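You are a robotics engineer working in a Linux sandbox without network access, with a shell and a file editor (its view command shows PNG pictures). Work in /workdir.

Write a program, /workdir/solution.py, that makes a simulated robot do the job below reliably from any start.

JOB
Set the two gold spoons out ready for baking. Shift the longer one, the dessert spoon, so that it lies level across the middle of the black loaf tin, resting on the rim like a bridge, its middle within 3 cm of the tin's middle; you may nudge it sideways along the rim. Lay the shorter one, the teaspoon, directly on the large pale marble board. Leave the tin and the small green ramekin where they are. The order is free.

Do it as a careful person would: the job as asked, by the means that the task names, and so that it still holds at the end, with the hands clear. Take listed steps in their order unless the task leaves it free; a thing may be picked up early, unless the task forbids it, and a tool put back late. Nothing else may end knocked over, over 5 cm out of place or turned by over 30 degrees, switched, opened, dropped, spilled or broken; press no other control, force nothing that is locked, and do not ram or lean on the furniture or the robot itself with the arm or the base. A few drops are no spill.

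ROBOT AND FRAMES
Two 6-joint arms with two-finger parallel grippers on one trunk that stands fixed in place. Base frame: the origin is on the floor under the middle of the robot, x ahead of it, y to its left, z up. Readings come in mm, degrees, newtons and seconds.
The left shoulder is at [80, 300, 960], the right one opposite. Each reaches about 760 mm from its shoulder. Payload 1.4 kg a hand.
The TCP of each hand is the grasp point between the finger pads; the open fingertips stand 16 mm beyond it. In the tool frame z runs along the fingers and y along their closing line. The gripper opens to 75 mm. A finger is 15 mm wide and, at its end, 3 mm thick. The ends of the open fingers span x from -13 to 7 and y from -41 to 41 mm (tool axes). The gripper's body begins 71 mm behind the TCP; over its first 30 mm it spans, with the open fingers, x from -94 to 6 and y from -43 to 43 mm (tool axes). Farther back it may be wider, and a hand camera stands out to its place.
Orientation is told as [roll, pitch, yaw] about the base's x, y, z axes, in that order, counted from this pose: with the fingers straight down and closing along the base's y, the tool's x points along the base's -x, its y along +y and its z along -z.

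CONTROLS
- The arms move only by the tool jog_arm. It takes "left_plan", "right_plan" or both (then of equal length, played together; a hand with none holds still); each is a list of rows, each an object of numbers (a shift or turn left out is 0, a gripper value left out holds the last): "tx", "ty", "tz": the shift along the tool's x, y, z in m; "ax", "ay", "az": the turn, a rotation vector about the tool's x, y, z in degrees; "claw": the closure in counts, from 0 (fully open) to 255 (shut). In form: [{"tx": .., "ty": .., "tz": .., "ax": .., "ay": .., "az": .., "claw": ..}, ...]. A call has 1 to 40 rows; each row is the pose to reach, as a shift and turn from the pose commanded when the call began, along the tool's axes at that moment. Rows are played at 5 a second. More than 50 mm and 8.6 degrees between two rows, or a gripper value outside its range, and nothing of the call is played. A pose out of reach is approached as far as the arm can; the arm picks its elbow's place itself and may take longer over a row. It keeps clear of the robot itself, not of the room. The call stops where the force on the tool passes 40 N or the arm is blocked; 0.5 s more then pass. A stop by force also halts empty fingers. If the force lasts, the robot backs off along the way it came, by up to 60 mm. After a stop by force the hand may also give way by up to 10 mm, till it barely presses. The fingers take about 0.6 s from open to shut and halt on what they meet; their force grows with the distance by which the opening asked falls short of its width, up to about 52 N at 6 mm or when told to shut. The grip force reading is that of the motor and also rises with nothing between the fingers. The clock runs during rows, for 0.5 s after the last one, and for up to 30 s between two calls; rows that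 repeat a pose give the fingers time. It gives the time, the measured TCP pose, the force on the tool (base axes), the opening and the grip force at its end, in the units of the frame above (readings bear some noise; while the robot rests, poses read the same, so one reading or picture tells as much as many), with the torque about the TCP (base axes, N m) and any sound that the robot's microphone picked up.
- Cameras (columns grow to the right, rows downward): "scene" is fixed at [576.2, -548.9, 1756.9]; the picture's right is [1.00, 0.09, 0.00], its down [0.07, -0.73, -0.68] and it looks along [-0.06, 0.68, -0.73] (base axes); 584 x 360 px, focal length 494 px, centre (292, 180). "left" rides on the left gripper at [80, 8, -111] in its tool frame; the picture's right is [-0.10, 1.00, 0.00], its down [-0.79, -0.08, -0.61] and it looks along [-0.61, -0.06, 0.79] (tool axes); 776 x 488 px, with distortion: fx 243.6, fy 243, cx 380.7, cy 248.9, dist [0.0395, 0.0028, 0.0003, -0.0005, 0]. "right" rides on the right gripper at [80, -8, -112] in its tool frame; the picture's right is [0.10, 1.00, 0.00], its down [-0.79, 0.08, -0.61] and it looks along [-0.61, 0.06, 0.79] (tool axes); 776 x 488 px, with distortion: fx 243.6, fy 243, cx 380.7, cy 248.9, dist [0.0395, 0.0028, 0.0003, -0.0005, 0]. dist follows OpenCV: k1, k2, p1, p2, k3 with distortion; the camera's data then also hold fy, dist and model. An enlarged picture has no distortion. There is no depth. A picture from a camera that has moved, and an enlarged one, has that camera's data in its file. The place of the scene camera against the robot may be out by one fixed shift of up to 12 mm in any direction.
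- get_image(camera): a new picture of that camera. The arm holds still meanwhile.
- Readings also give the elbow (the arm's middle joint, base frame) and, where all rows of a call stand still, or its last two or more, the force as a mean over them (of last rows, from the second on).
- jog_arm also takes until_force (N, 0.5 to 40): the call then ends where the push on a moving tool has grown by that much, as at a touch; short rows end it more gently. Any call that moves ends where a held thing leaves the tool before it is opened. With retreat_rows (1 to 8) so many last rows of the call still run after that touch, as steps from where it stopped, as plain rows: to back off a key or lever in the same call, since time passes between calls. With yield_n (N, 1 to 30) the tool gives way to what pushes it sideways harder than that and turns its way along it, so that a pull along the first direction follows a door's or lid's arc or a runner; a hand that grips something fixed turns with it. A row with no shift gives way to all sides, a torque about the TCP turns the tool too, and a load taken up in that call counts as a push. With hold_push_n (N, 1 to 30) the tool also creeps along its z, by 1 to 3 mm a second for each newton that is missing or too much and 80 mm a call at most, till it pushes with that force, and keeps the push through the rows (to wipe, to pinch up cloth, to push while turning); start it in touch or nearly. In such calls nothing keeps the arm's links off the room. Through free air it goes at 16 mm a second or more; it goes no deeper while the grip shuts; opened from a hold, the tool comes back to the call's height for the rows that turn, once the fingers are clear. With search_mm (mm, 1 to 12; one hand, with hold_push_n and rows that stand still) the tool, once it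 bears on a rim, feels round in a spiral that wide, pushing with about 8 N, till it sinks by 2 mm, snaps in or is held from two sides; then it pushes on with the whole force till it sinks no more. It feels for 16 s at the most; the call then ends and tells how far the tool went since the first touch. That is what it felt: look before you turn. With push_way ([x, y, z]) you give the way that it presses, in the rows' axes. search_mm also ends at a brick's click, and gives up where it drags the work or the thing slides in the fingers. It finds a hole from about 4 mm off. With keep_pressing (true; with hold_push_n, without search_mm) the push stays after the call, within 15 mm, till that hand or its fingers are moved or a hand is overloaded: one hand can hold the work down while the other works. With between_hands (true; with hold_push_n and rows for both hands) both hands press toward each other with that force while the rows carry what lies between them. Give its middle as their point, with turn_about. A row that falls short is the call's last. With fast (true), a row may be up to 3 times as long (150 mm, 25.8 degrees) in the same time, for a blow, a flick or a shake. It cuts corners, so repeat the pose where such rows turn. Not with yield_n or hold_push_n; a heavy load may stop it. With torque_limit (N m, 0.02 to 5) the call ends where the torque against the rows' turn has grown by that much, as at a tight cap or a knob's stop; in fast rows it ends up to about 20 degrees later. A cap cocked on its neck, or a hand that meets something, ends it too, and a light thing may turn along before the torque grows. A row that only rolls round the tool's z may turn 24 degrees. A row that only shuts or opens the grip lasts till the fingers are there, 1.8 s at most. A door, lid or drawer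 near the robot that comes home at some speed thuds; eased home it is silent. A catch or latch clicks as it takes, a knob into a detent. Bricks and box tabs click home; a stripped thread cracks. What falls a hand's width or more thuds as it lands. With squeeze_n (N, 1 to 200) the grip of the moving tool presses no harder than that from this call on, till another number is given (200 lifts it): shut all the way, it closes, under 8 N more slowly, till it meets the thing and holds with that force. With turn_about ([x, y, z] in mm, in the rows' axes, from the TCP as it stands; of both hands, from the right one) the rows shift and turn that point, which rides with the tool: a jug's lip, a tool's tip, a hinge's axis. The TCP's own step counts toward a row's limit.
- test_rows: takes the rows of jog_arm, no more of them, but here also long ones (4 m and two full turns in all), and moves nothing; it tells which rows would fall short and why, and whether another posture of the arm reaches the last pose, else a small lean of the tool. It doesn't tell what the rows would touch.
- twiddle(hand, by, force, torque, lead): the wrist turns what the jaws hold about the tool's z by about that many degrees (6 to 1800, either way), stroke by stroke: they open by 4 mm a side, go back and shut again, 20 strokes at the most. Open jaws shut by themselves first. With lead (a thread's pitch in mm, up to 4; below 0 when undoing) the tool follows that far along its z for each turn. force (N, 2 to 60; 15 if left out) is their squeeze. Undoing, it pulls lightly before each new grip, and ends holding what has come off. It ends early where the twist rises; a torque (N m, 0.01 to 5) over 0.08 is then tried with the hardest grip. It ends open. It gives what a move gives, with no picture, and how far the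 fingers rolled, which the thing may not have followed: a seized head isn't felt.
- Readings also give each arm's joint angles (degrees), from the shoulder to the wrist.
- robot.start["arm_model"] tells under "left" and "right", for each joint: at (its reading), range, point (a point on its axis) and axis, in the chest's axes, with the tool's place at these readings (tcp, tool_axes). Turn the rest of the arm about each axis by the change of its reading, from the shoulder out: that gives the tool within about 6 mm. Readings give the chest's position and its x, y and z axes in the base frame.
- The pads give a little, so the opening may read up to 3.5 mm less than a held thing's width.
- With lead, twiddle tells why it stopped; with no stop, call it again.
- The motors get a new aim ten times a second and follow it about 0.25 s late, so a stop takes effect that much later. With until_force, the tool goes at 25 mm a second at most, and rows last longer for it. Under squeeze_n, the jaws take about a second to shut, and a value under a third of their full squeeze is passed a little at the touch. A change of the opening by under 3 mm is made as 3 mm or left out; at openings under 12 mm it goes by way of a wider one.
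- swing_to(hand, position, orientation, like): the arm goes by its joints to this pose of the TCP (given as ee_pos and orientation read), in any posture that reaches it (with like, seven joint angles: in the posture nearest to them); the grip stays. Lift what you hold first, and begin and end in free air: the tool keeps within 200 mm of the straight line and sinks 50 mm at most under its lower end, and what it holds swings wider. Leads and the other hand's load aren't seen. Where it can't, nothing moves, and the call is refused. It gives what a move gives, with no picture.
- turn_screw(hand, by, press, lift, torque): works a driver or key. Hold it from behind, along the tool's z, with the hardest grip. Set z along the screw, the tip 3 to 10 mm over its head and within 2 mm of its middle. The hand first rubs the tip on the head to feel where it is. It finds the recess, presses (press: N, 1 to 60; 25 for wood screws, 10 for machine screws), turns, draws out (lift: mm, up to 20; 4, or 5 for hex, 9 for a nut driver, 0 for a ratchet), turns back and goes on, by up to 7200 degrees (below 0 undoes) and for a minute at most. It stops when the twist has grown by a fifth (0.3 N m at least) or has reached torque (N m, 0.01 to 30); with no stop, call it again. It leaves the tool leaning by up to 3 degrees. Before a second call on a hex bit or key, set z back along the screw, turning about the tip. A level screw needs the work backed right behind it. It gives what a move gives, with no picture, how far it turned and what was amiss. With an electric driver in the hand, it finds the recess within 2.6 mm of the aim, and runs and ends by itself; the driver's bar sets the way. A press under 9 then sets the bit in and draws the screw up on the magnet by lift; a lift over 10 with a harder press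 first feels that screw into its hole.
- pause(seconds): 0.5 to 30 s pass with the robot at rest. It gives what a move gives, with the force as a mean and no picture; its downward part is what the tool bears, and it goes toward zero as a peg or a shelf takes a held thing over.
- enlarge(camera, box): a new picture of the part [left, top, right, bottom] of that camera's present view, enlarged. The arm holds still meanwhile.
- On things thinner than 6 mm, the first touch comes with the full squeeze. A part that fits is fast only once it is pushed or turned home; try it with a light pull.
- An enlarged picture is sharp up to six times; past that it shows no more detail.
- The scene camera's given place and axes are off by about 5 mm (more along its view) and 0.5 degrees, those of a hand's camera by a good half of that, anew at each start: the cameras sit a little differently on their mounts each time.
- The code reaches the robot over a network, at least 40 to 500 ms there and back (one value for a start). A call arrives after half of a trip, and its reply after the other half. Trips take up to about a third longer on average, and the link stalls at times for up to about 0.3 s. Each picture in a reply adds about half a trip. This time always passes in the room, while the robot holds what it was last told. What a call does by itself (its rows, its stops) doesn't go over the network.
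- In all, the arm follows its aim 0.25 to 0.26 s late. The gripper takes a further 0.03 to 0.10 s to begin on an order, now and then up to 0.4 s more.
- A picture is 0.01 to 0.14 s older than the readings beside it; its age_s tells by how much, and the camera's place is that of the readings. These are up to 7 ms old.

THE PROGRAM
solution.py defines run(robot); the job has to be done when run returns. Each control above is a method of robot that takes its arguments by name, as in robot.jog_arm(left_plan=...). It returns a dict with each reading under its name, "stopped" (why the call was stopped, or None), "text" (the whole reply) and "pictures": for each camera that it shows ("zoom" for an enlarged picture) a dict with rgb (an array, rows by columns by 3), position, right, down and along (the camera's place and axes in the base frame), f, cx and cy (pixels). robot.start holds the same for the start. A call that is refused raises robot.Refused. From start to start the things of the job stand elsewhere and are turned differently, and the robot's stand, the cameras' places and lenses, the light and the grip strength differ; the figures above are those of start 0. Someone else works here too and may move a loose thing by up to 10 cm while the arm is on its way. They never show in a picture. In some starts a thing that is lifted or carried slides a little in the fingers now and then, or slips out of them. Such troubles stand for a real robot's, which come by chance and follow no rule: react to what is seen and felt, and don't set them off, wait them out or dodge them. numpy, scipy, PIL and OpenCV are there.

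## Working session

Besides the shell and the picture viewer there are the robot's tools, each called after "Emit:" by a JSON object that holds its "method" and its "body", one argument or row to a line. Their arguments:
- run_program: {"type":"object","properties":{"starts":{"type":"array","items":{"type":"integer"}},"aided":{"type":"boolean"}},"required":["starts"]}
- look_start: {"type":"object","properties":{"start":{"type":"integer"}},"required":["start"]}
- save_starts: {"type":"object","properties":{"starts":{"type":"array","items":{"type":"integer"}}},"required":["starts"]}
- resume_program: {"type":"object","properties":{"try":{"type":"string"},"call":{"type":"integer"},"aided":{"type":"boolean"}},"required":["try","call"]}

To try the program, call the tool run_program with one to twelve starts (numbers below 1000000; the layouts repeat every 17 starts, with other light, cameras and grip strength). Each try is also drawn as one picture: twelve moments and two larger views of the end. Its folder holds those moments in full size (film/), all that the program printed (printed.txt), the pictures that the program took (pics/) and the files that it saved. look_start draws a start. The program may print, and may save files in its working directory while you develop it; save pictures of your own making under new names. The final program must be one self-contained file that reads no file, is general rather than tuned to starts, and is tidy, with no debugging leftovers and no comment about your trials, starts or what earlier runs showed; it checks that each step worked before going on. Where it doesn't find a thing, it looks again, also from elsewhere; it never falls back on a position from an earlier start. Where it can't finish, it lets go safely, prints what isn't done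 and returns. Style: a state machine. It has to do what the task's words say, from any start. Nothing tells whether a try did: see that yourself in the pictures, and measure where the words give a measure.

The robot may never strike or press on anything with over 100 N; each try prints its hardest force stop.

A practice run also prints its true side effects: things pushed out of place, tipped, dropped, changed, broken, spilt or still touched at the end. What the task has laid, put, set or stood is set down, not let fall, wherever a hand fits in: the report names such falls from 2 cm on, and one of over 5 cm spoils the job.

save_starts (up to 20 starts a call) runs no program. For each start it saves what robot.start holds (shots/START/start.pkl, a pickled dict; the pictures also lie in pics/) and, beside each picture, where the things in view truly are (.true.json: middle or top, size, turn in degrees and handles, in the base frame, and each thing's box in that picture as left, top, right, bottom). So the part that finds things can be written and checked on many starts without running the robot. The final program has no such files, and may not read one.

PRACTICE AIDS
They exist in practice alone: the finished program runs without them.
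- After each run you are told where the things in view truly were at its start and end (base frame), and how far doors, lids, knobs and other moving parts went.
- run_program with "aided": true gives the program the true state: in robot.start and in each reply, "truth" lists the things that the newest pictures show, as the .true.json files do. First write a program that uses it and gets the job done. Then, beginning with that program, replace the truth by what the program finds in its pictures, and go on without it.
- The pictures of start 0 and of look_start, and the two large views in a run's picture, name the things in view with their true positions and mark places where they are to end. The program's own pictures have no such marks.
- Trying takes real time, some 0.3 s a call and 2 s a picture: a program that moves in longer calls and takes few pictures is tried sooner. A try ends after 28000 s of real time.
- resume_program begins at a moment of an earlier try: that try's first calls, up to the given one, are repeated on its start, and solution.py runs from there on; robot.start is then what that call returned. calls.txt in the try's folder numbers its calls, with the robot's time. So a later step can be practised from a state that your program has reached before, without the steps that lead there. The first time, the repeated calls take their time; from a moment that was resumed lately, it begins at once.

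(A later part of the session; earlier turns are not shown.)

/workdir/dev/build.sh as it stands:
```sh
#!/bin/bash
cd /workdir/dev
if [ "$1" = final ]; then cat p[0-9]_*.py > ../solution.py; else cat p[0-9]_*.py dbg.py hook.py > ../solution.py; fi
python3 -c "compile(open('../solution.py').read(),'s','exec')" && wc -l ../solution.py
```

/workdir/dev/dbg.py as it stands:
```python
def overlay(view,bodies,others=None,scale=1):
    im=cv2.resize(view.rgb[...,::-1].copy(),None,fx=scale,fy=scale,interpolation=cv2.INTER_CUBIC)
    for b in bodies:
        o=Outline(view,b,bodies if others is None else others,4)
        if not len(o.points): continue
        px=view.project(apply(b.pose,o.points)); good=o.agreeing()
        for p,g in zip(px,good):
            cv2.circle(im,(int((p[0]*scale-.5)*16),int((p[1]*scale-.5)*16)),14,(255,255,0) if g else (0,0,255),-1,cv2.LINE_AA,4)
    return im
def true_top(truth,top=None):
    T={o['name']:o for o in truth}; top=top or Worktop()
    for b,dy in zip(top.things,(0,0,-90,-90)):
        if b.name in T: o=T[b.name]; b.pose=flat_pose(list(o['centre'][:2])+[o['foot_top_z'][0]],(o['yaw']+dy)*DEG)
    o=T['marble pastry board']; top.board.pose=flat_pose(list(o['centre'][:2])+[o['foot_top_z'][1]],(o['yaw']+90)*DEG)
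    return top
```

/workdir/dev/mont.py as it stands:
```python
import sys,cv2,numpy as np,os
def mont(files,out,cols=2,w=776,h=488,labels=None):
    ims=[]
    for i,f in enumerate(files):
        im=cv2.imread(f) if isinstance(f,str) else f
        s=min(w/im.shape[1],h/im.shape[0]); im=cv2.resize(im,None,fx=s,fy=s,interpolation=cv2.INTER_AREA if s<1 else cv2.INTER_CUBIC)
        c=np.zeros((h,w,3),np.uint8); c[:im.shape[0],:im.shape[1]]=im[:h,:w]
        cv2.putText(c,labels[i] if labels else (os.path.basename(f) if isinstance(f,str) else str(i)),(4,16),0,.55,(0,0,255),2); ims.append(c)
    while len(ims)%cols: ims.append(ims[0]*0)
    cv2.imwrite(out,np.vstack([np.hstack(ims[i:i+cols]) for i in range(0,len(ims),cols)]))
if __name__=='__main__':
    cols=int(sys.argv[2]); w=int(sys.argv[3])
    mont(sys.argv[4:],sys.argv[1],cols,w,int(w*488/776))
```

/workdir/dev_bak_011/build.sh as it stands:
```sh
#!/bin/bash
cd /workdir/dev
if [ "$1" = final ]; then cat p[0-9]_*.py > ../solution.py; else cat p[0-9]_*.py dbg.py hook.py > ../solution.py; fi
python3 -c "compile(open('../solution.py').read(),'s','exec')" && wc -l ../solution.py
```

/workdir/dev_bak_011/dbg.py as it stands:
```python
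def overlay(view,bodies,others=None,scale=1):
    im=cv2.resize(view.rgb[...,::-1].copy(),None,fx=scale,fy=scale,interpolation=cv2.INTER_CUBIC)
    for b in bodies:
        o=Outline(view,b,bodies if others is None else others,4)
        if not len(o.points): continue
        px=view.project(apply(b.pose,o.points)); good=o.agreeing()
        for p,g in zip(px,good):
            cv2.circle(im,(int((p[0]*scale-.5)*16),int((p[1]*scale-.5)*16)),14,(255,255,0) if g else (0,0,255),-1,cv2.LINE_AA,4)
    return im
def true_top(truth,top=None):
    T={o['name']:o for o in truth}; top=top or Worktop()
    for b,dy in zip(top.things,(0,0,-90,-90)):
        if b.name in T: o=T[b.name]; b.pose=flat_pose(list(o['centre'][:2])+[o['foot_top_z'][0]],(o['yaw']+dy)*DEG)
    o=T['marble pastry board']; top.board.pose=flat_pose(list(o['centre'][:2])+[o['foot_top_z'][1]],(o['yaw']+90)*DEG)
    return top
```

```bash
cd /workdir/dev; cat p6_job.py; cat drop.py; cat hook.py; cat tv.sh
```

```text
# ---------------------------------------------------------------------------- the job

class State(enum.Enum):
    SURVEY = enum.auto()
    LOOK_AGAIN = enum.auto()
    CHOOSE = enum.auto()
    APPROACH = enum.auto()
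    STRADDLE = enum.auto()
    NUDGE = enum.auto()
    PICK_UP = enum.auto()
    CARRY = enum.auto()
    SET_DOWN = enum.auto()
    LET_GO = enum.auto()
    WITHDRAW = enum.auto()
    FINISHED = enum.auto()


AFTER_SETBACK = {
    State.SURVEY: State.SURVEY,
    State.LOOK_AGAIN: State.WITHDRAW,
    State.CHOOSE: State.FINISHED,
    State.APPROACH: State.WITHDRAW,
    State.STRADDLE: State.LET_GO,
    State.NUDGE: State.LET_GO,
    State.PICK_UP: State.LET_GO,
    State.CARRY: State.SET_DOWN,
    State.SET_DOWN: State.LET_GO,
    State.LET_GO: State.WITHDRAW,
    State.WITHDRAW: State.WITHDRAW,
}
ATTEMPTS_PER_SPOON, SETBACKS_IN_ALL = 6, 20


class Job:
    """The state machine. Each state is the method of its name, which returns the next state."""

    def __init__(self, robot):
        self.robot = robot
        self.worktop = Worktop()
        self.hands = [Hand(robot, side) for side in ("left", "right")]
        self.scene = Camera(robot, "scene", Body("room"), camera_pose(robot.start["pictures"]["scene"]))
        self.seen = Survey(self.worktop, self.hands)
        self.attempts = dict.fromkeys(self.worktop.spoons, 0)
        self.vantages = []
        self.fallen = set()  # Spoons that slipped from the fingers and have not been set down since.
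        self.hand = self.spoon = self.plan = None
        self.held = None  # The spoon's pose in the tool frame, while it goes with the hand.

    def run(self):
        state, setbacks = State.SURVEY, 0
        while state is not State.FINISHED:
            try:
                state = getattr(self, state.name.lower())()
            except (Setback, self.robot.Refused) as trouble:
                print(f"{state.name}: {trouble}")
                setbacks += 1
                if self.hand is not None:
                    self.hand.handicap += 2
                state = AFTER_SETBACK[state]
                if setbacks >= SETBACKS_IN_ALL and state in (State.SURVEY, State.WITHDRAW):
                    state = State.FINISHED
        self.report()

    def report(self):
        for spoon, place in zip(self.worktop.spoons, ("across the middle of the tin", "on the board")):
            if spoon not in self.seen.found:
                print(f"Not done: the {spoon.name} was not seen {place}.")
            elif not in_place(self.worktop, spoon):
                print(f"Not done: the {spoon.name} does not lie {place}.")
            else:
                print(f"Done: the {spoon.name} lies {place}.")

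    # States

    def survey(self):
        """Finds everything afresh. This is also the check of the work so far."""
        self.seen = Survey(self.worktop, self.hands)
        self.seen.search(self.scene)
        if not self.seen.missing:
            return State.CHOOSE
        places = [body.position for body in self.seen.missing + self.worktop.vessels if body.position.any()]
        places += [WORKSPACE_MIDDLE + side * 150 * LEFT for side in (-1, 1)]
        self.vantages = [place for k, place in enumerate(places)
                         if all(np.linalg.norm(place - earlier) > 80 for earlier in places[:k])]
        return State.LOOK_AGAIN

    def look_again(self):
        """Takes a hand to where something may be: that changes what its arm hides, and brings its camera near."""
        place = self.vantages.pop(0)
        self.hand = hand = self.nearest_hand(place)
        self.go_to_lookout(self.pose_before(place))
        self.seen.search(self.scene)
        if self.seen.missing:
            if self.seen.landmarks:
                hand.register(self.seen.landmarks)
            self.seen.search(hand.camera)
        self.park()
        return State.LOOK_AGAIN if self.seen.missing and self.vantages else State.CHOOSE

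    def choose(self):
        """Picks the spoon to work on and the hand for it."""
        for spoon in self.worktop.spoons:
            if spoon in self.seen.found and self.attempts[spoon] < ATTEMPTS_PER_SPOON \
                    and (spoon in self.fallen or not in_place(self.worktop, spoon)):
                self.attempts[spoon] += 1
                self.spoon, self.plan = spoon, make_plan(self.worktop, self.hands, spoon)
                self.hand = self.plan.hand if self.plan else self.nearest_hand(spoon.position)
                return State.APPROACH
        return State.FINISHED

    def approach(self):
        """Brings the hand's camera over the spoon, and plans again with what that shows."""
        hand, spoon = self.hand, self.spoon
        hand.open_to(WORKING_OPENING)
        self.go_to_lookout(self.grip_pose() if self.plan else self.pose_before(spoon.position))
        for stray in hand.register(self.seen.landmarks):
            if stray in self.worktop.vessels:
                raise Setback(f"the {stray.name} is not where it was")
        if not self.seen.confirm(spoon, hand.camera.whole):
            raise Setback(f"the {spoon.name} is not where it was")
        self.plan = make_plan(self.worktop, [hand], spoon)
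        if self.plan is None:
            self.fallen.discard(spoon)
            hand.handicap += 20
            raise Setback(f"the {hand.name} hand cannot get at the {spoon.name}")
        return State.STRADDLE

    def straddle(self):
        """Lowers the open fingers to either side of the handle."""
        hand = self.hand
        for pose in route(self.worktop, hand, shifted(self.grip_pose(HOVER), 12 * UP), 15):
            hand.move(pose, pace=20)
        hand.creep(self.grip_pose(HOVER), tolerance=2)
        self.locate()
        hand.settle(self.grip_pose(HOVER))
        hand.creep(self.grip_pose(), stride=12, tries=2)
        self.locate()
        hand.settle(self.grip_pose(), tries=2)
        return State.NUDGE if self.plan.sliding else State.PICK_UP

    def nudge(self):
        """Slides the spoon along the rim between loose fingers, so that nothing presses on the tin."""
        plan, hand = self.plan, self.hand
        hand.open_to(12)
        hand.creep(plan.goal @ plan.grip)
        plan.spoon.pose = plan.goal
        if abs(plan.grip[2, 1]) < np.sin(20 * DEG):
            hand.open_to(0, squeeze_n=8)  # A light pinch sets it square.
        return State.LET_GO

    def pick_up(self):
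        plan, hand = self.plan, self.hand
        hand.open_to(0, squeeze_n=20)
        if not hand.holds:
            raise Setback(f"the fingers missed the {plan.spoon.name}")
        self.held = inverse(hand.pose) @ plan.spoon.pose
        return State.CARRY

    def carry(self):
        """Takes the spoon over its place, as low as the things in between allow."""
        plan, hand = self.plan, self.hand
        up, over = route(self.worktop, hand, landed(self.worktop, plan.goal @ plan.grip), 9, plan.spoon)
        hand.creep(up, tolerance=2)
        self.locate()
        hand.creep(over, stride=30, tolerance=2)
        self.locate()
        return State.SET_DOWN

    def set_down(self):
        """Lowers the spoon, if it is still held, till it lies level on what is under it."""
        hand, spoon = self.hand, self.spoon
        spoon.pose = hand.pose @ self.held
        self.fallen.add(spoon)
        if hand.holds:
            pinched = spoon.local(apply(hand.pose, PINCH_POINT[None])) * AHEAD
            levelled = flat_pose(apply(spoon.frame, pinched)[0], yaw_of(spoon.pose)) @ pose_of(-pinched[0])
            underside = apply(levelled, spoon.underside)
            height = (underside[:, 2] - self.worktop.surface(underside)).min()
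            hand.creep(landed(self.worktop, shifted(hand.pose, -height * UP)), tries=2)
            spoon.pose = shifted(levelled, -height * UP)
            self.fallen.discard(spoon)
        return State.LET_GO

    def let_go(self):
        hand, self.held = self.hand, None
        hand.open_to(WORKING_OPENING, squeeze_n=200)
        hand.creep(shifted(hand.pose, HOVER * way_out(self.spoon, hand.pose)), stride=12, tolerance=4)
        return State.WITHDRAW

    def withdraw(self):
        hand = self.hand
        if distance(hand.reading, hand.home) > 60 and hand.position[2] < self.cruising_height - 25:
            lookout = self.lookout(hand.pose)
            for pose in (*route(self.worktop, hand, lookout, 12), lookout):
                hand.move(pose, pace=20)
        self.park()
        return State.SURVEY

    # Poses and moves that the states share

    @property
    def cruising_height(self):
        tin = self.worktop.tin
        return (tin.position[2] or WORKSPACE_MIDDLE[2]) + tin.height + 85

    def ready_pose(self):
        """Over the hand's home and drawn in, clear of the worktop."""
        hand = self.hand
        outward = unit((hand.home[:3, 3] - hand.arm.pivot) * (AHEAD + LEFT))
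        position = (hand.arm.pivot + 230 * outward) * (AHEAD + LEFT) + self.cruising_height * UP
        return pose_of(position, tool_rotation(np.arctan2(outward[1], outward[0]), 25 * DEG))

    def lookout(self, pose):
        """A pose over and before the given one, leaning as far as the wrist needs it to."""
        outward = unit((pose[:3, 3] - self.hand.arm.pivot) * (AHEAD + LEFT))
        shift = (self.cruising_height - pose[2, 3]) * (UP - 0.6 * outward)
        poses = stepped(pose, np.array([np.r_[shift, lean * DEG * np.cross(outward, UP)] for lean in range(0, 40, 3)]))
        return poses[np.minimum(self.hand.slack(poses), 8 * DEG).argmax()]

    def nearest_hand(self, place):
        return min(self.hands, key=lambda hand: np.linalg.norm(place - hand.arm.pivot) + 10 * hand.handicap)

    def pose_before(self, place):
        """A pose within easy reach from which the hand points toward a place."""
        pivot = self.hand.arm.pivot
        outward = (place - pivot) * (AHEAD + LEFT)
        position = pivot + unit(outward) * min(np.linalg.norm(outward), 520)
        return pose_of(np.r_[position[:2], place[2]], tool_rotation(np.arctan2(outward[1], outward[0]), 25 * DEG))

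    def grip_pose(self, height=0.0):
        pose = landed(self.worktop, self.spoon.frame @ self.plan.grip)
        return shifted(pose, height * way_out(self.spoon, pose))

    def go_to_lookout(self, pose):
        self.hand.move(self.ready_pose())
        self.hand.move(self.lookout(pose))

    def park(self):
        hand = self.hand
        hand.pose = hand.reading
        if distance(hand.pose, hand.home) > 60:
            hand.move(self.ready_pose())
            hand.move(hand.home)

    def locate(self):
        """Refines the poses of hand and spoon from a new picture, and checks that the spoon is there."""
        hand, spoon, things = self.hand, self.spoon, self.seen.landmarks
        view = hand.camera.view()
        spoon_sighting = [(view, spoon, things + [hand])]
        sightings = [(view, thing, things + [hand]) for thing in things if thing is not spoon]
        if self.held is None:
            fit(sightings + spoon_sighting, {hand: freedom_of(3, 3, 1, 1)}, (16, 10, 6))
            fit(sightings + spoon_sighting, {hand: freedom_of(3, 3, 1, 1), spoon: freedom_of(1.5, 0.5, 0.5, 1)}, (6, 4, 3))
            if absent(*agreement(spoon_sighting), 0.15):
                raise Setback(f"the {spoon.name} is not where it should be")
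        else:
            spoon.pose = hand.pose @ self.held
            fit(sightings, {hand: freedom_of(1, 1, 0.5, 0.5)}, (12, 8, 5, 3))
            spoon.pose = hand.pose @ self.held
            fit(spoon_sighting, {spoon: freedom_of(4, 1, 2, 2)}, (16, 10, 6, 4))
            self.held = inverse(hand.pose) @ spoon.pose


def run(robot):
    Job(robot).run()

# practice only: let the teaspoon go once on its way, to exercise the recovery
_init=Job.__init__
def __init__(self,robot):
    _init(self,robot); self.attempts[self.worktop.dessert_spoon]=99; self.dropped=False
Job.__init__=__init__
_carry=Job.carry
def carry(self):
    if self.dropped: return _carry(self)
    self.dropped=True; plan,hand=self.plan,self.hand
    rng=np.random.default_rng(int(abs(sum(self.robot.start['pictures']['scene']['position']))*10))
    up,over=route(self.worktop,hand,landed(self.worktop,plan.goal@plan.grip),9,plan.spoon)
    hand.creep(up,tolerance=2); d=rng.uniform(20,85); f=min(d/distance(up,over),1); tr('DROP at',d)
    hand.creep(stepped(up,difference(over,up)*f),stride=30,tolerance=3)
    hand.open_to(25); hand.open_to(0); raise Setback('test drop')
Job.carry=carry

# DEV HOOKS
import pickle,time
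np.set_printoptions(precision=1,suppress=True,linewidth=200)
LOG=[]; TR=open('trace.txt','w')
def tr(*a): print(*a,file=TR,flush=True)
def desc(b): return f'{b.name} {b.position.round(1)} yaw {yaw_of(b.pose)/DEG:.1f} pitch {pitch_of(b.pose)/DEG:.1f} roll {np.arctan2(b.pose[2,1],b.pose[2,2])/DEG:.0f}'
def _wrap():
    global fit
    play=Hand._play
    def _play(self,rows,**o):
        try: return play(self,rows,**o)
        finally:
            r=self.last
            tr('   jog',r['t'],self.name[0],len(rows),'pos',self.position,'w',self.opening,'F',np.array(r[self.name+'_force']),r['stopped'] or '', 'SHORT' if 'out of reach' in r['text'] else '', [l for l in r['text'].splitlines() if 'sound' in l.lower() or 'hear' in l.lower()] or '')
    Hand._play=_play
    take=Hand._take
    def _take(self,r): self.last=r; take(self,r)
    Hand._take=_take
    mv=Hand.move
    def move(self,t,**k):
        d=distance(t,self.pose); mv(self,t,**k); e=difference(self.pose,t); tr('        miss',e[:3],e[3:]/DEG,'of',round(d))
    Hand.move=move
    def snap(tag,view,T,h,scale=1.5):
        cv2.imwrite(f'look{len(LOG):02}_{tag}.jpg',overlay(view,T,T+h,scale)); LOG.append(0)
    def ag(h,T): return [f'{x:.2f}/{n}' for x,n in zip(*agreement([(h.camera.whole,t,T+[h]) for t in T]))]
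    loc=Job.locate
    def locate(self,*a,**k):
        try: return loc(self,*a,**k)
        finally:
            h=self.hand; e=h.error; sp=self.spoon; g=inverse(sp.frame)@h.pose; d=difference(g,self.plan.grip)
            tr(' LOOK',len(LOG),'err',e[:3],e[3:]/DEG,'grip off',d[:3],d[3:]/DEG,*ag(h,self.seen.landmarks),desc(sp))
            snap('loc',h.camera.whole,self.seen.landmarks,[h])
    Job.locate=locate
    reg=Hand.register
    def register(self,things):
        try: return reg(self,things)
        finally:
            e=self.error
            tr(' REG',len(LOG),'err',e[:3],e[3:]/DEG,*ag(self,things)); snap('reg',self.camera.whole,things,[self])
    Hand.register=register
    notes={}; fit0=fit; sf=Survey._fit
    def _fit(self,thing,trials):
        global fit
        def f(*a):
            r=fit0(*a); notes.setdefault(thing.name[:3],[]).append('+'.join(f'{x:.2f}' for x in r[0]*r[1]/(r[1]+10))); return r
        fit=f
        try: return sf(self,thing,trials)
        finally: fit=fit0
    Survey._fit=_fit
    def flush():
        s=' | '.join(k+' '+' '.join(v) for k,v in notes.items()); notes.clear(); return s
    cf=Survey.confirm
    def confirm(self,sp,view):
        r=cf(self,sp,view); tr(' CONFIRM',len(LOG),r,flush(),desc(sp))
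        ims=[overlay(v,[sp],o+[sp],1.5*488/v.rgb.shape[0]) for v,_,o in (self.evidence[sp][0],self._sighting(view,sp))]
        cv2.imwrite(f'look{len(LOG):02}_confirm.jpg',np.hstack([i[:730] for i in ims])); LOG.append(0); return r
    Survey.confirm=confirm
    se=Survey.search
    def search(self,cam):
        se(self,cam); w=self.worktop
        tr(' SEARCH',len(LOG),cam.name,flush())
        for b in self.found: tr('  FOUND',desc(b))
        v=cam.whole; im=overlay(v,self.landmarks,self.landmarks+self.hands,2)
        if w.board in self.found: cv2.polylines(im,[(v.project(apply(w.board.pose,np.array([[220,165,0],[220,-165,0],[-220,-165,0],[-220,165,0.]])))*2).astype(np.int32)],True,(0,255,0),1)
        cv2.imwrite(f'look{len(LOG):02}_search.jpg',im); LOG.append(0)
    Survey.search=search
    for st in State:
        n=st.name.lower()
        if hasattr(Job,n):
            def mk(f,n):
                def g(self):
                    tr('STATE',n,'call',len(self.robot.calls)-1); t=time.process_time()
                    try: r=f(self)
                    except Setback as e: tr('  SETBACK',e); raise
                    p=self.plan
                    if n in('choose','approach') and p and r is not State.FINISHED:
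                        z=p.grip[:3,2]; tr(f"  plan {p.spoon.name} {p.hand.name} cost {p.cost:.1f} tilt {np.degrees(np.arcsin(z[0])):.0f} roll {np.degrees(np.arctan2(z[1],-z[2])):.0f} along {(p.grip@[.5,0,12,1])[0]:.0f} goal",p.goal[:3,3],round(yaw_of(p.goal)/DEG),round(pitch_of(p.goal)/DEG),'margin',round(self.worktop.board.inset(apply(p.goal,p.spoon.skin)).min()))
                    if time.process_time()-t>2: tr(f'  cpu {time.process_time()-t:.1f}')
                    return r
                return g
            setattr(Job,n,mk(getattr(Job,n),n))
_wrap()
_run=run
class Spy:
    def __init__(s,r): s.r=r; s.start=r.start; s.Refused=r.Refused; s.calls=[('start',{},r.start)]
    def __getattr__(s,n):
        def f(**k):
            r=getattr(s.r,n)(**k); s.calls.append((n,k,r)); return r
        return f
def run(robot):
    s=Spy(robot)
    try: _run(s)
    finally: pickle.dump(s.calls,open('log.pkl','wb'))
#!/bin/bash
# tv.sh run [from-pattern] [lines]
grep -v -e "^   jog" -e miss -e "FOUND loaf" -e "FOUND mar" -e "FOUND ram" -e cpu /workdir/runs/$1/trace.txt | sed -n "/${2:-STATE}/,\$p" | grep -v "STATE \(let_go\|withdraw\|set_down\|choose\|survey\|straddle\|pick_up\|carry\|nudge\)" | python3 -c "
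import sys,re
for l in sys.stdin:
    l=l.rstrip()
    l=re.sub(r'((?: \d\.\d\d(?:\+\d\.\d\d)?){4,})',lambda m:' n%d best %s'%(len(m[1].split()),max(m[1].split(),key=lambda s:sum(map(float,s.split('+'))))),l)
    print(re.sub(r' +',' ',l)[:230])" | head -${3:-40}
```

```bash
cd /workdir/dev; ./build.sh; ls /workdir/runs | tail -20
```

```text
1499 ../solution.py
007_start0
007_start10
007_start11
007_start12
007_start16
007_start2
007_start3
007_start8
011_start28
011_start33
012_start28
013_start28
014_start28
014_start34
014_start35
014_start37
015_start28
015_start34
015_start36
015_start38
```

Emit:
{"method": "run_program", "body": {
  "starts": [102,103,104,105,106,107]
}}

```text
start 102: the program ran to its end; ended at 118 s after 85 calls; force stops 0; side effects: none; picture: runs/016_start102/film.png
truly, at the start (base frame, mm): dessert spoon middle [579.0, -22.0, 999.0], turned 89.0 degrees; loaf tin middle [580.0, 63.0, 961.0], turned 89.0 degrees; teaspoon middle [595.0, 263.0, 972.0], turned 89.0 degrees; marble pastry board middle [672.0, 141.0, 918.0], turned 2.0 degrees; ramekin middle [595.0, 263.0, 947.0], turned -1.0 degrees
truly, at the end (base frame, mm): dessert spoon middle [578.0, 62.0, 999.0], turned 89.0 degrees; loaf tin middle [580.0, 63.0, 961.0], turned 89.0 degrees; teaspoon middle [706.0, 306.0, 929.0], turned 87.0 degrees; marble pastry board middle [672.0, 141.0, 918.0], turned 2.0 degrees; ramekin middle [595.0, 263.0, 947.0], turned -1.0 degrees
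truly, parts that move: radio tuning knob turns from 0 (shut) to 240 (open) degrees: 0 at the start, 0 to 0 on the way, 0 at the end; radio volume knob turns from 0 (shut) to 210 (open) degrees: 0 at the start, 0 to 0 on the way, 0 at the end
Done: the dessert spoon lies across the middle of the tin.
Done: the teaspoon lies on the board.

start 103: the program ran to its end; ended at 113 s after 90 calls; force stops 0; side effects: none; picture: runs/016_start103/film.png
truly, at the start (base frame, mm): dessert spoon middle [604.0, -178.0, 999.0], turned 121.0 degrees; loaf tin middle [560.0, -106.0, 961.0], turned 121.0 degrees; teaspoon middle [466.0, 71.0, 972.0], turned 121.0 degrees; marble pastry board middle [596.0, 9.0, 918.0], turned 34.0 degrees; ramekin middle [466.0, 71.0, 947.0], turned 31.0 degrees; radio volume knob middle [700.0, 314.0, 1042.0], turned to 0.0 degrees (shut 0.0, open 210.0); radio middle [756.0, 291.0, 972.0], turned -27.0 degrees; radio cord middle [767.0, 370.0, 964.0]; dishwasher door middle [505.0, -82.0, 524.0], turned to 0.0 degrees (shut 0.0, open 88.0); radio plug middle [766.0, 398.0, 1110.0], turned -45.0 degrees; radio tuning knob middle [807.0, 259.0, 1042.0], turned to 0.0 degrees (shut 0.0, open 240.0)
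truly, at the end (base frame, mm): dessert spoon middle [558.0, -106.0, 999.0], turned 121.0 degrees; loaf tin middle [560.0, -106.0, 961.0], turned 121.0 degrees; teaspoon middle [555.0, 154.0, 929.0], turned 95.0 degrees; marble pastry board middle [596.0, 9.0, 918.0], turned 34.0 degrees; ramekin middle [466.0, 71.0, 947.0], turned 31.0 degrees; radio volume knob middle [700.0, 314.0, 1042.0], turned to 0.0 degrees (shut 0.0, open 210.0); radio middle [756.0, 291.0, 972.0], turned -27.0 degrees; radio cord middle [767.0, 370.0, 964.0]; dishwasher door middle [505.0, -82.0, 524.0], turned to 0.0 degrees (shut 0.0, open 88.0); radio plug middle [766.0, 398.0, 1110.0], turned -45.0 degrees; radio tuning knob middle [807.0, 259.0, 1042.0], turned to 0.0 degrees (shut 0.0, open 240.0)
truly, parts that move: radio volume knob turns from 0 (shut) to 210 (open) degrees: 0 at the start, 0 to 0 on the way, 0 at the end; dishwasher door turns from 0 (shut) to 88 (open) degrees: 0 at the start, 0 to 0 on the way, 0 at the end; radio tuning knob turns from 0 (shut) to 240 (open) degrees: 0 at the start, 0 to 0 on the way, 0 at the end
Done: the dessert spoon lies across the middle of the tin.
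Done: the teaspoon lies on the board.

start 104: the program ran to its end; ended at 114 s after 88 calls; force stops 0; side effects: none; picture: runs/016_start104/film.png
truly, at the start (base frame, mm): dessert spoon middle [518.0, -97.0, 999.0], turned 82.0 degrees; loaf tin middle [530.0, -13.0, 961.0], turned 82.0 degrees; teaspoon middle [568.0, 184.0, 972.0], turned 82.0 degrees; marble pastry board middle [630.0, 54.0, 918.0], turned -5.0 degrees; ramekin middle [568.0, 184.0, 947.0], turned -8.0 degrees
truly, at the end (base frame, mm): dessert spoon middle [531.0, -15.0, 999.0], turned 82.0 degrees; loaf tin middle [530.0, -13.0, 961.0], turned 82.0 degrees; teaspoon middle [690.0, 194.0, 929.0], turned 69.0 degrees; marble pastry board middle [630.0, 54.0, 918.0], turned -5.0 degrees; ramekin middle [568.0, 184.0, 947.0], turned -8.0 degrees
truly, parts that move: radio volume knob turns from 0 (shut) to 210 (open) degrees: 0 at the start, 0 to 0 on the way, 0 at the end; radio tuning knob turns from 0 (shut) to 240 (open) degrees: 0 at the start, 0 to 0 on the way, 0 at the end
Done: the dessert spoon lies across the middle of the tin.
Done: the teaspoon lies on the board.

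start 105: the program ran to its end; ended at 163 s after 91 calls; force stops 0; side effects: none; picture: runs/016_start105/film.png
truly, at the start (base frame, mm): dessert spoon middle [578.0, -72.0, 999.0], turned -60.0 degrees; loaf tin middle [621.0, -145.0, 961.0], turned -60.0 degrees; teaspoon middle [713.0, -323.0, 972.0], turned -60.0 degrees; marble pastry board middle [583.0, -260.0, 918.0], turned -147.0 degrees; dishwasher door middle [505.0, -365.0, 524.0], turned to 0.0 degrees (shut 0.0, open 88.0); ramekin middle [713.0, -323.0, 947.0], turned -150.0 degrees
truly, at the end (base frame, mm): dessert spoon middle [625.0, -142.0, 999.0], turned -60.0 degrees; loaf tin middle [621.0, -145.0, 961.0], turned -60.0 degrees; teaspoon middle [580.0, -341.0, 929.0], turned -58.0 degrees; marble pastry board middle [583.0, -260.0, 918.0], turned -147.0 degrees; dishwasher door middle [505.0, -365.0, 524.0], turned to 0.0 degrees (shut 0.0, open 88.0); ramekin middle [713.0, -323.0, 947.0], turned -150.0 degrees
truly, parts that move: dishwasher door turns from 0 (shut) to 88 (open) degrees: 0 at the start, 0 to 0 on the way, 0 at the end; radio volume knob turns from 0 (shut) to 210 (open) degrees: 0 at the start, 0 to 0 on the way, 0 at the end; radio tuning knob turns from 0 (shut) to 240 (open) degrees: 0 at the start, 0 to 0 on the way, 0 at the end
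Done: the dessert spoon lies across the middle of the tin.
Done: the teaspoon lies on the board.

start 106: the program ran to its end; ended at 118 s after 86 calls; force stops 0; side effects: none; picture: runs/016_start106/film.png
truly, at the start (base frame, mm): dessert spoon middle [600.0, -152.0, 999.0], turned 125.0 degrees; loaf tin middle [551.0, -82.0, 961.0], turned 125.0 degrees; teaspoon middle [445.0, 88.0, 972.0], turned 125.0 degrees; marble pastry board middle [579.0, 35.0, 918.0], turned 38.0 degrees; ramekin middle [445.0, 88.0, 947.0], turned 35.0 degrees; radio volume knob middle [700.0, 314.0, 1042.0], turned to 0.0 degrees (shut 0.0, open 210.0); dishwasher door middle [505.0, -82.0, 524.0], turned to 0.0 degrees (shut 0.0, open 88.0)
truly, at the end (base frame, mm): dessert spoon middle [548.0, -81.0, 999.0], turned 124.0 degrees; loaf tin middle [551.0, -82.0, 961.0], turned 125.0 degrees; teaspoon middle [530.0, 178.0, 929.0], turned 112.0 degrees; marble pastry board middle [579.0, 35.0, 918.0], turned 38.0 degrees; ramekin middle [445.0, 88.0, 947.0], turned 35.0 degrees; radio volume knob middle [700.0, 314.0, 1042.0], turned to 0.0 degrees (shut 0.0, open 210.0); dishwasher door middle [505.0, -82.0, 524.0], turned to 0.0 degrees (shut 0.0, open 88.0)
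truly, parts that move: radio volume knob turns from 0 (shut) to 210 (open) degrees: 0 at the start, 0 to 0 on the way, 0 at the end; dishwasher door turns from 0 (shut) to 88 (open) degrees: 0 at the start, 0 to 0 on the way, 0 at the end; radio tuning knob turns from 0 (shut) to 240 (open) degrees: 0 at the start, 0 to 0 on the way, 0 at the end
Done: the dessert spoon lies across the middle of the tin.
Done: the teaspoon lies on the board.

start 107: the program ran to its end; ended at 178 s after 128 calls; force stops 0; side effects: none; picture: runs/016_start107/film.png
truly, at the start (base frame, mm): dessert spoon middle [556.0, -26.0, 999.0], turned 89.0 degrees; loaf tin middle [557.0, 59.0, 961.0], turned 89.0 degrees; teaspoon middle [572.0, 259.0, 972.0], turned 89.0 degrees; marble pastry board middle [649.0, 137.0, 918.0], turned 2.0 degrees; ramekin middle [572.0, 259.0, 947.0], turned -1.0 degrees
truly, at the end (base frame, mm): dessert spoon middle [556.0, 57.0, 999.0], turned 89.0 degrees; loaf tin middle [557.0, 59.0, 961.0], turned 89.0 degrees; teaspoon middle [672.0, 302.0, 929.0], turned 79.0 degrees; marble pastry board middle [649.0, 137.0, 918.0], turned 2.0 degrees; ramekin middle [571.0, 259.0, 947.0], turned -1.0 degrees
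truly, parts that move: radio volume knob turns from 0 (shut) to 210 (open) degrees: 0 at the start, 0 to 0 on the way, 0 at the end; radio tuning knob turns from 0 (shut) to 240 (open) degrees: 0 at the start, 0 to 0 on the way, 0 at the end
CARRY: the left arm stopped in row 5 (left hand): the held thing left the tool; the commanded pose is now the measured one
Done: the dessert spoon lies across the middle of the tin.
Done: the teaspoon lies on the board.
```

```bash
cd /workdir/dev; ./tv.sh 016_start107 STATE 60; grep -n "left the tool" -B12 -A12 /workdir/runs/016_start107/trace.txt | cut -c1-220 | head -70
```

```text
 SEARCH 0 scene loa 0.88 | ram 0.91 | des 0.93 | tea 0.92
 FOUND dessert spoon [566.8 -32.2 991.2] yaw -1.0 pitch 0.0 roll 0
 FOUND teaspoon [582.7 252.8 963.2] yaw -0.8 pitch 0.0 roll -0
 plan dessert spoon left cost 1.9 tilt 50 roll -6 along -4 goal [570.6 52. 991.2] -1 0 margin -19
STATE approach call 6
 REG 1 err [10.2 -4. -9.3] [ 3.7 0.5 -1.6] 0.93/220 0.00/2 0.85/75 0.78/9
 CONFIRM 2 True des 0.94+0.75 dessert spoon [566.8 -32.2 991.2] yaw -1.0 pitch 0.0 roll -0
 plan dessert spoon left cost 1.2 tilt 47 roll -6 along -4 goal [570.6 52. 991.2] -1 0 margin -19
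 LOOK 3 err [ 9.8 -6.5 -11.8] [ 3.9 0.2 -1.7] grip off [-0.7 0.7 21.8] [-0.2 -0.8 0.5] 0.91/213 0.00/0 0.88/88 0.00/0 dessert spoon [567.2 -32.3 991.3] yaw -1.4 pitch 0.2 roll 0
 LOOK 4 err [ 9.3 -4.6 -11.2] [ 3.8 0.4 -2.2] grip off [-0.5 2.2 1.9] [-0.3 -0.2 -0.6] 0.96/196 0.00/0 0.43/72 0.00/0 dessert spoon [567.3 -32.6 991.4] yaw -1.2 pitch 0.4 roll 0
 SEARCH 5 scene loa 0.88 | ram 0.91 | des 0.95 | tea 0.92
 FOUND dessert spoon [567.1 51.2 991.3] yaw -1.0 pitch 0.0 roll 0
 FOUND teaspoon [582.7 252.7 963.3] yaw -0.8 pitch 0.0 roll -0
 plan teaspoon left cost 3.6 tilt 50 roll 0 along -2 goal [703. 278.6 921.3] -13 0 margin 46
STATE approach call 46
 REG 6 err [ 8.7 -6.5 -7.3] [ 2.5 0.9 -0.8] 1.00/126 0.97/90 0.58/36 0.94/49
 CONFIRM 7 True tea 0.92+0.80 teaspoon [582.7 252.7 963.3] yaw -0.8 pitch 0.0 roll -0
 plan teaspoon left cost 3.0 tilt 47 roll 0 along -1 goal [703. 278.6 921.3] -13 0 margin 46
 LOOK 8 err [ 9.8 -7.8 -8.4] [ 2.4 1.2 -0.7] grip off [ 1.3 0.1 20.5] [-0.1 0.4 -0.3] 0.94/82 0.96/124 1.00/27 0.79/62 teaspoon [582.6 251.9 963.3] yaw -0.5 pitch 0.0 roll 0
 LOOK 9 err [ 9.8 -6.7 -8.5] [ 1.9 1.1 -0.1] grip off [-0.7 1.4 -1.2] [-0.6 0.1 0.8] 1.00/84 0.92/106 0.00/0 0.68/47 teaspoon [583. 251.9 963.4] yaw -0.5 pitch 0.2 roll 0
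 LOOK 10 err [ 9.8 -5.6 -8.9] [ 2.3 1.2 -0.1] grip off [-0.9 0.9 -0.1] [ 0.7 -0.8 -0.1] 0.94/86 0.97/132 1.00/29 0.64/39 teaspoon [584.2 252.4 987.6] yaw -0.5 pitch 0.9 roll 0
 SETBACK the left arm stopped in row 5 (left hand): the held thing left the tool; the commanded pose is now the measured one
 SEARCH 11 scene loa 0.88 | ram 0.87 | des 0.95 | tea 0.78
 FOUND dessert spoon [567.1 51.2 991.3] yaw -1.0 pitch 0.0 roll 0
 FOUND teaspoon [662.7 284.3 921.3] yaw -33.8 pitch 0.0 roll 0
STATE approach call 82
 REG 12 err [ 8.7 -5.9 -6.5] [ 1.6 0.5 -1.7] 0.98/124 0.97/88 0.93/43 0.20/25
 CONFIRM 13 True tea n20 best 0.86+0.65 teaspoon [646.1 265.1 948.1] yaw -10.6 pitch 22.4 roll 10
 plan teaspoon left cost 20.6 tilt 68 roll -7 along 16 goal [678.6 293.8 921.3] -11 22 margin 33
 LOOK 14 err [ 12.8 -7.6 -11.2] [ 1.6 0.9 -1.9] grip off [ 4.6 1.1 17.1] [-0.3 0.9 -0.1] 0.96/49 0.74/207 0.00/0 0.17/54 teaspoon [646.4 265.1 948.1] yaw -10.6 pitch 22.4 roll 10
 LOOK 15 err [ 13.4 -6.8 -10.9] [ 2.4 0.7 -1.6] grip off [ 0.1 0.7 -0.1] [0.6 0.1 0.5] 0.35/49 0.84/228 0.00/0 0.50/50 teaspoon [646.7 265.3 948. ] yaw -10.7 pitch 22.4 roll 10
 LOOK 16 err [12.6 -6.1 -9.5] [ 2.6 0.9 -1.6] grip off [-1.4 0.6 1.2] [ 0.7 -0.8 1.1] 0.34/59 0.83/274 1.00/1 0.65/62 teaspoon [643.6 266.6 966.2] yaw -10.9 pitch 23.9 roll 10
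 LOOK 17 err [11.9 -7.2 -9.9] [ 2.8 1.5 -1.5] grip off [-2. 0.6 0.8] [-0.1 -0.7 1. ] 0.56/16 0.86/147 0.00/0 0.57/67 teaspoon [679.4 293.3 964.5] yaw -11.4 pitch 23.8 roll 9
 SEARCH 18 scene loa 0.89 | ram 0.88 | des 0.95 | tea 0.86
 FOUND dessert spoon [567.1 51.2 991.3] yaw -1.0 pitch 0.0 roll 0
 FOUND teaspoon [681.7 295.4 921.3] yaw -10.1 pitch -0.0 roll -0
120-STATE pick_up call 61
121-   jog 81.5 l 3 pos [573.8 252.8 974.3] w 7.0 F [-4.9  1.1 -0.2]   
122-STATE carry call 62
123-   jog 82.8 l 3 pos [573.2 253.1 984.4] w 7.0 F [ 0.   0.6 -3.1]   
124-        miss [-0.6  0.3 -1.9] [0.1 0.2 0.1] of 12
125-   jog 84.1 l 3 pos [573.5 252.4 998.8] w 7.0 F [-1.3  0.3 -2.4]   
126-        miss [-0.3 -0.4  0.5] [ 0.1  0.1 -0. ] of 14
127- LOOK 10 err [ 9.8 -5.6 -8.9] [ 2.3  1.2 -0.1] grip off [-0.9  0.9 -0.1] [ 0.7 -0.8 -0.1] 0.94/86 0.97/132 1.00/29 0.64/39 teaspoon [584.2 252.4 987.6] yaw -0.5 pitch 0.9 roll 0
128-   jog 86.1 l 5 pos [597.2 256.6 996.3] w 7.0 F [-10.8   0.1  -4. ]   
129-        miss [-0.3 -2.4  1.8] [ 0.2 -0.4 -0. ] of 25
130-   jog 87.8 l 5 pos [622.2 264.6 990.6] w 7.0 F [-6.1 -0.4 -2.4]   
131-        miss [ 0.8  0.2 -0.1] [0.1 0.2 0. ] of 26
132:   jog 89.6 l 5 pos [642.3 269.7 989.5] w 0.3 F [1.4 0.2 0.4] stopped in row 5 (left hand): the held thing left the tool; the commanded pose is now the measured one  
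133:  SETBACK the left arm stopped in row 5 (left hand): the held thing left the tool; the commanded pose is now the measured one
134-STATE set_down call 68
135-STATE let_go call 68
136-   jog 91.1 l 3 pos [642.3 269.4 989.4] w 20.2 F [ 0.8 -0.4  1.8]   
137-   jog 92.1 l 2 pos [ 642.5  269.8 1000.8] w 20.2 F [-0.5  0.8  0.7]   
138-        miss [0.1 0.4 0.4] [-0.  -0.1  0.1] of 11
139-   jog 93.1 l 2 pos [ 641.1  269.7 1010.3] w 20.2 F [-7.3  0.  -3.3]   
140-        miss [-1.4  0.3 -1.1] [ 0.  -0.   0.1] of 11
141-STATE withdraw call 71
142-   jog 94.0 l 1 pos [ 641.1  269.7 1010.3] w 20.2 F [-7.4 -0.2 -2.1]   
143-        miss [0. 0. 0.] [0. 0. 0.] of 0
144-   jog 95.4 l 4 pos [ 602.5  272.7 1074. ] w 20.2 F [-0.2 -0.5 -3.5]   
145-        miss [ 1.   0.9 -2.4] [-0.1  0.4  0.1] of 77
```

View /workdir/runs/016_start107/film.png

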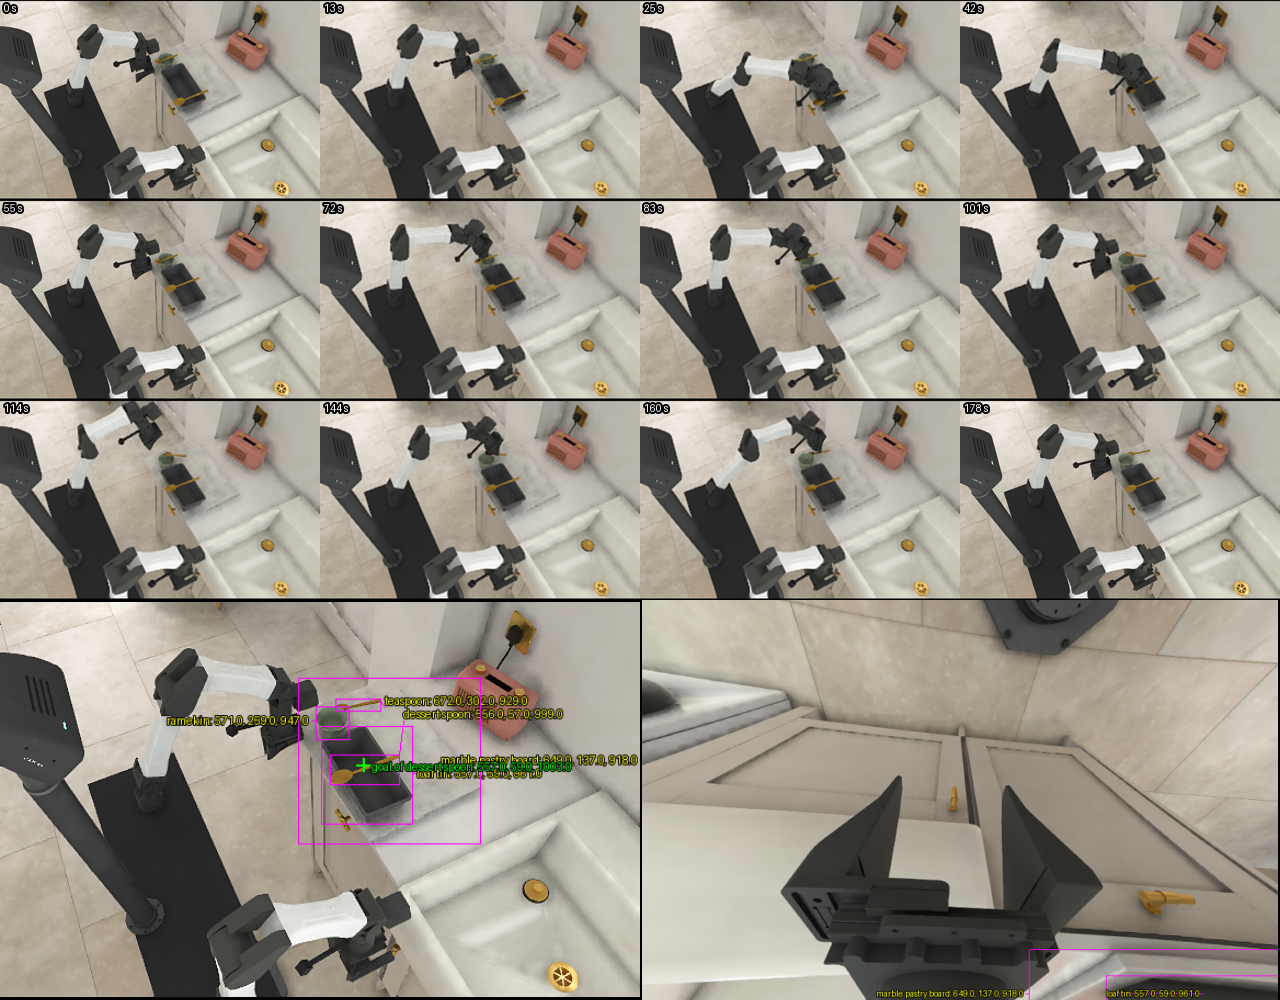

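```bash
cd /workdir/dev; cat plantest.py; cat replay.py; cat common.py; ls /workdir/shots | head -80 | tr '\n' ' '
```

```text
from common import *
class H:
    def __init__(s,st,side): s.name=side; s.arm=Arm(st,side); s.handicap=0; s.slack=s.arm.slack; s.skin=np.vstack([HAND_SKIN,wireframe(camera_parts(inverse(read_pose(st,side))@camera_pose(st['pictures'][side])),8)])
def desc(p,top):
    if p is None: return 'NONE'
    g=p.grip; z=g[:3,2]; a=p.spoon.pose@g; b=landed(top,p.goal@g)
    return f"{p.hand.name[0]} cost {p.cost:.1f} tilt {np.degrees(np.arcsin(z[0])):.0f} roll {np.degrees(np.arctan2(z[1],-z[2])):.0f} along {(g@[.5,0,12,1])[0]:.0f} slack {p.hand.arm.slack(a)/DEG:.0f}/{p.hand.arm.slack(b)/DEG:.0f} clear {clearance(top,p.hand,a,p.spoon):.0f}/{clearance(top,p.hand,b,p.spoon):.0f}"
if __name__=='__main__':
  for s in range(17):
    st,tr=shot(s); top=true_top(tr); hands=[H(st,k) for k in('left','right')]
    t=time.time(); p=plan_nudge(top,hands); t1=time.time()
    q=plan_carry(top,hands,top.teaspoon,*board_places(top,top.teaspoon)); t2=time.time()
    print(s,desc(p,top),p and top.tin.local(p.goal[:3,3])[0].round(),f'{t1-t:.1f}s')
    print('      ',desc(q,top),q and (top.teaspoon.local(q.goal[:3,3])[:2],round(wrapped(yaw_of(q.goal)-yaw_of(top.teaspoon.pose))/DEG),int(top.board.inset(apply(q.goal,top.teaspoon.skin)).min())),f'{t2-t1:.1f}s')
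# offline: replays a log's pictures through the current search code (survey k, then the confirm that follows it)
exec(open('common.py').read())
class Fake:
    Refused=KeyError
    def __init__(s,L): s.L=L; s.start=L[0][2]; s.i=0; s.zooms=[]
    def get_image(s,camera): return s.L[s.i][2]
    def enlarge(s,camera,box):
        b=np.array(box); return min(s.zooms,key=lambda c:np.abs(np.array(c[1]['box'])-b).sum())[2]
def desc(b): return f'{b.name} {b.position.round(1)} yaw {yaw_of(b.pose)/DEG:.1f} pitch {pitch_of(b.pose)/DEG:.1f} roll {np.arctan2(b.pose[2,1],b.pose[2,2])/DEG:.0f}'
notes=[]; fit0=fit
def fit(s,f,se):
    r=fit0(s,f,se)
    if s[0][1].name=='teaspoon' and list(f)[0].name=='teaspoon': notes.append('+'.join(f'{x:.2f}' for x in r[0]*r[1]/(r[1]+10)))
    return r
def go(run,k=1):
    L=pickle.load(open(f'../runs/{run}/log.pkl','rb')); F=Fake(L); job=Job(F)
    i=[i for i,c in enumerate(L) if c[0]=='get_image' and c[1]['camera']=='scene'][k]; F.i=i; j=i+1
    while j<len(L) and L[j][0]=='enlarge': F.zooms.append(L[j]); j+=1
    t=time.time(); job.survey(); sp=job.worktop.teaspoon
    print(run,f'{time.time()-t:.0f}s',*notes,'\n   ',desc(sp) if sp in job.seen.found else 'MISSING',in_place(job.worktop,sp)); notes.clear()
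    while j<len(L) and L[j][0]!='get_image': j+=1
    if j==len(L) or sp not in job.seen.found or L[j][1]['camera']=='scene': return
    h=job.hands[L[j][1]['camera']=='right']; F.i=j; h._take(L[j-1][2]); h.register(job.seen.landmarks); t=time.time()
    ok=job.seen.confirm(sp,h.camera.whole); print('    confirm',ok,f'{time.time()-t:.0f}s',*notes,'\n   ',desc(sp),in_place(job.worktop,sp)); notes.clear()
    ims=[overlay(v,[sp],o+[sp],488/v.rgb.shape[0])[:486] for v,_,o in (job.seen.evidence[sp][0],job.seen._sighting(h.camera.whole,sp))]
    cv2.imwrite(f'/tmp/rp_{run}.jpg',np.hstack(ims))
    p=make_plan(job.worktop,[h],sp)
    if p: z=p.grip[:3,2]; print(f"    plan cost {p.cost:.1f} tilt {np.degrees(np.arcsin(z[0])):.0f} roll {np.degrees(np.arctan2(z[1],-z[2])):.0f} along {(p.grip@[.5,0,12,1])[0]:.0f} goal",p.goal[:3,3],round(yaw_of(p.goal)/DEG),round(pitch_of(p.goal)/DEG))
    else: print('    NO PLAN')
for r in sys.argv[1:]:
    go(*([r] if ':' not in r else [r.split(':')[0],int(r.split(':')[1])]))
import pickle,json,sys,glob,os,time
D=os.path.dirname(os.path.abspath(__file__))
for f in sorted(glob.glob(D+'/p[0-9]_*.py'))+[D+'/dbg.py']: exec(compile(open(f).read(),f,'exec'))
from mont import mont
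np.set_printoptions(precision=1,suppress=True,linewidth=200)
def read_pose(r,side): return pose_of(r[side+'_ee_pos'],Rotation.from_euler('xyz',r[side+'_orientation'],degrees=True).as_matrix()@FINGERS_DOWN)
def shot(s):
    return pickle.load(open(f'{D}/../shots/{s}/start.pkl','rb')),json.load(open(f'{D}/../shots/{s}/pics/000_scene.true.json'))['things']
0 1 10 11 12 13 14 15 16 17 18 19 2 20 21 22 23 24 25 26 27 28 29 3 30 31 32 33 34 35 36 37 38 39 4 40 41 42 43 44 45 46 47 48 49 5 50 51 52 53 54 55 56 57 58 59 6 60 61 62 63 64 65 66 67 68 69 7 70 71 72 73 74 75 76 8 9 
```

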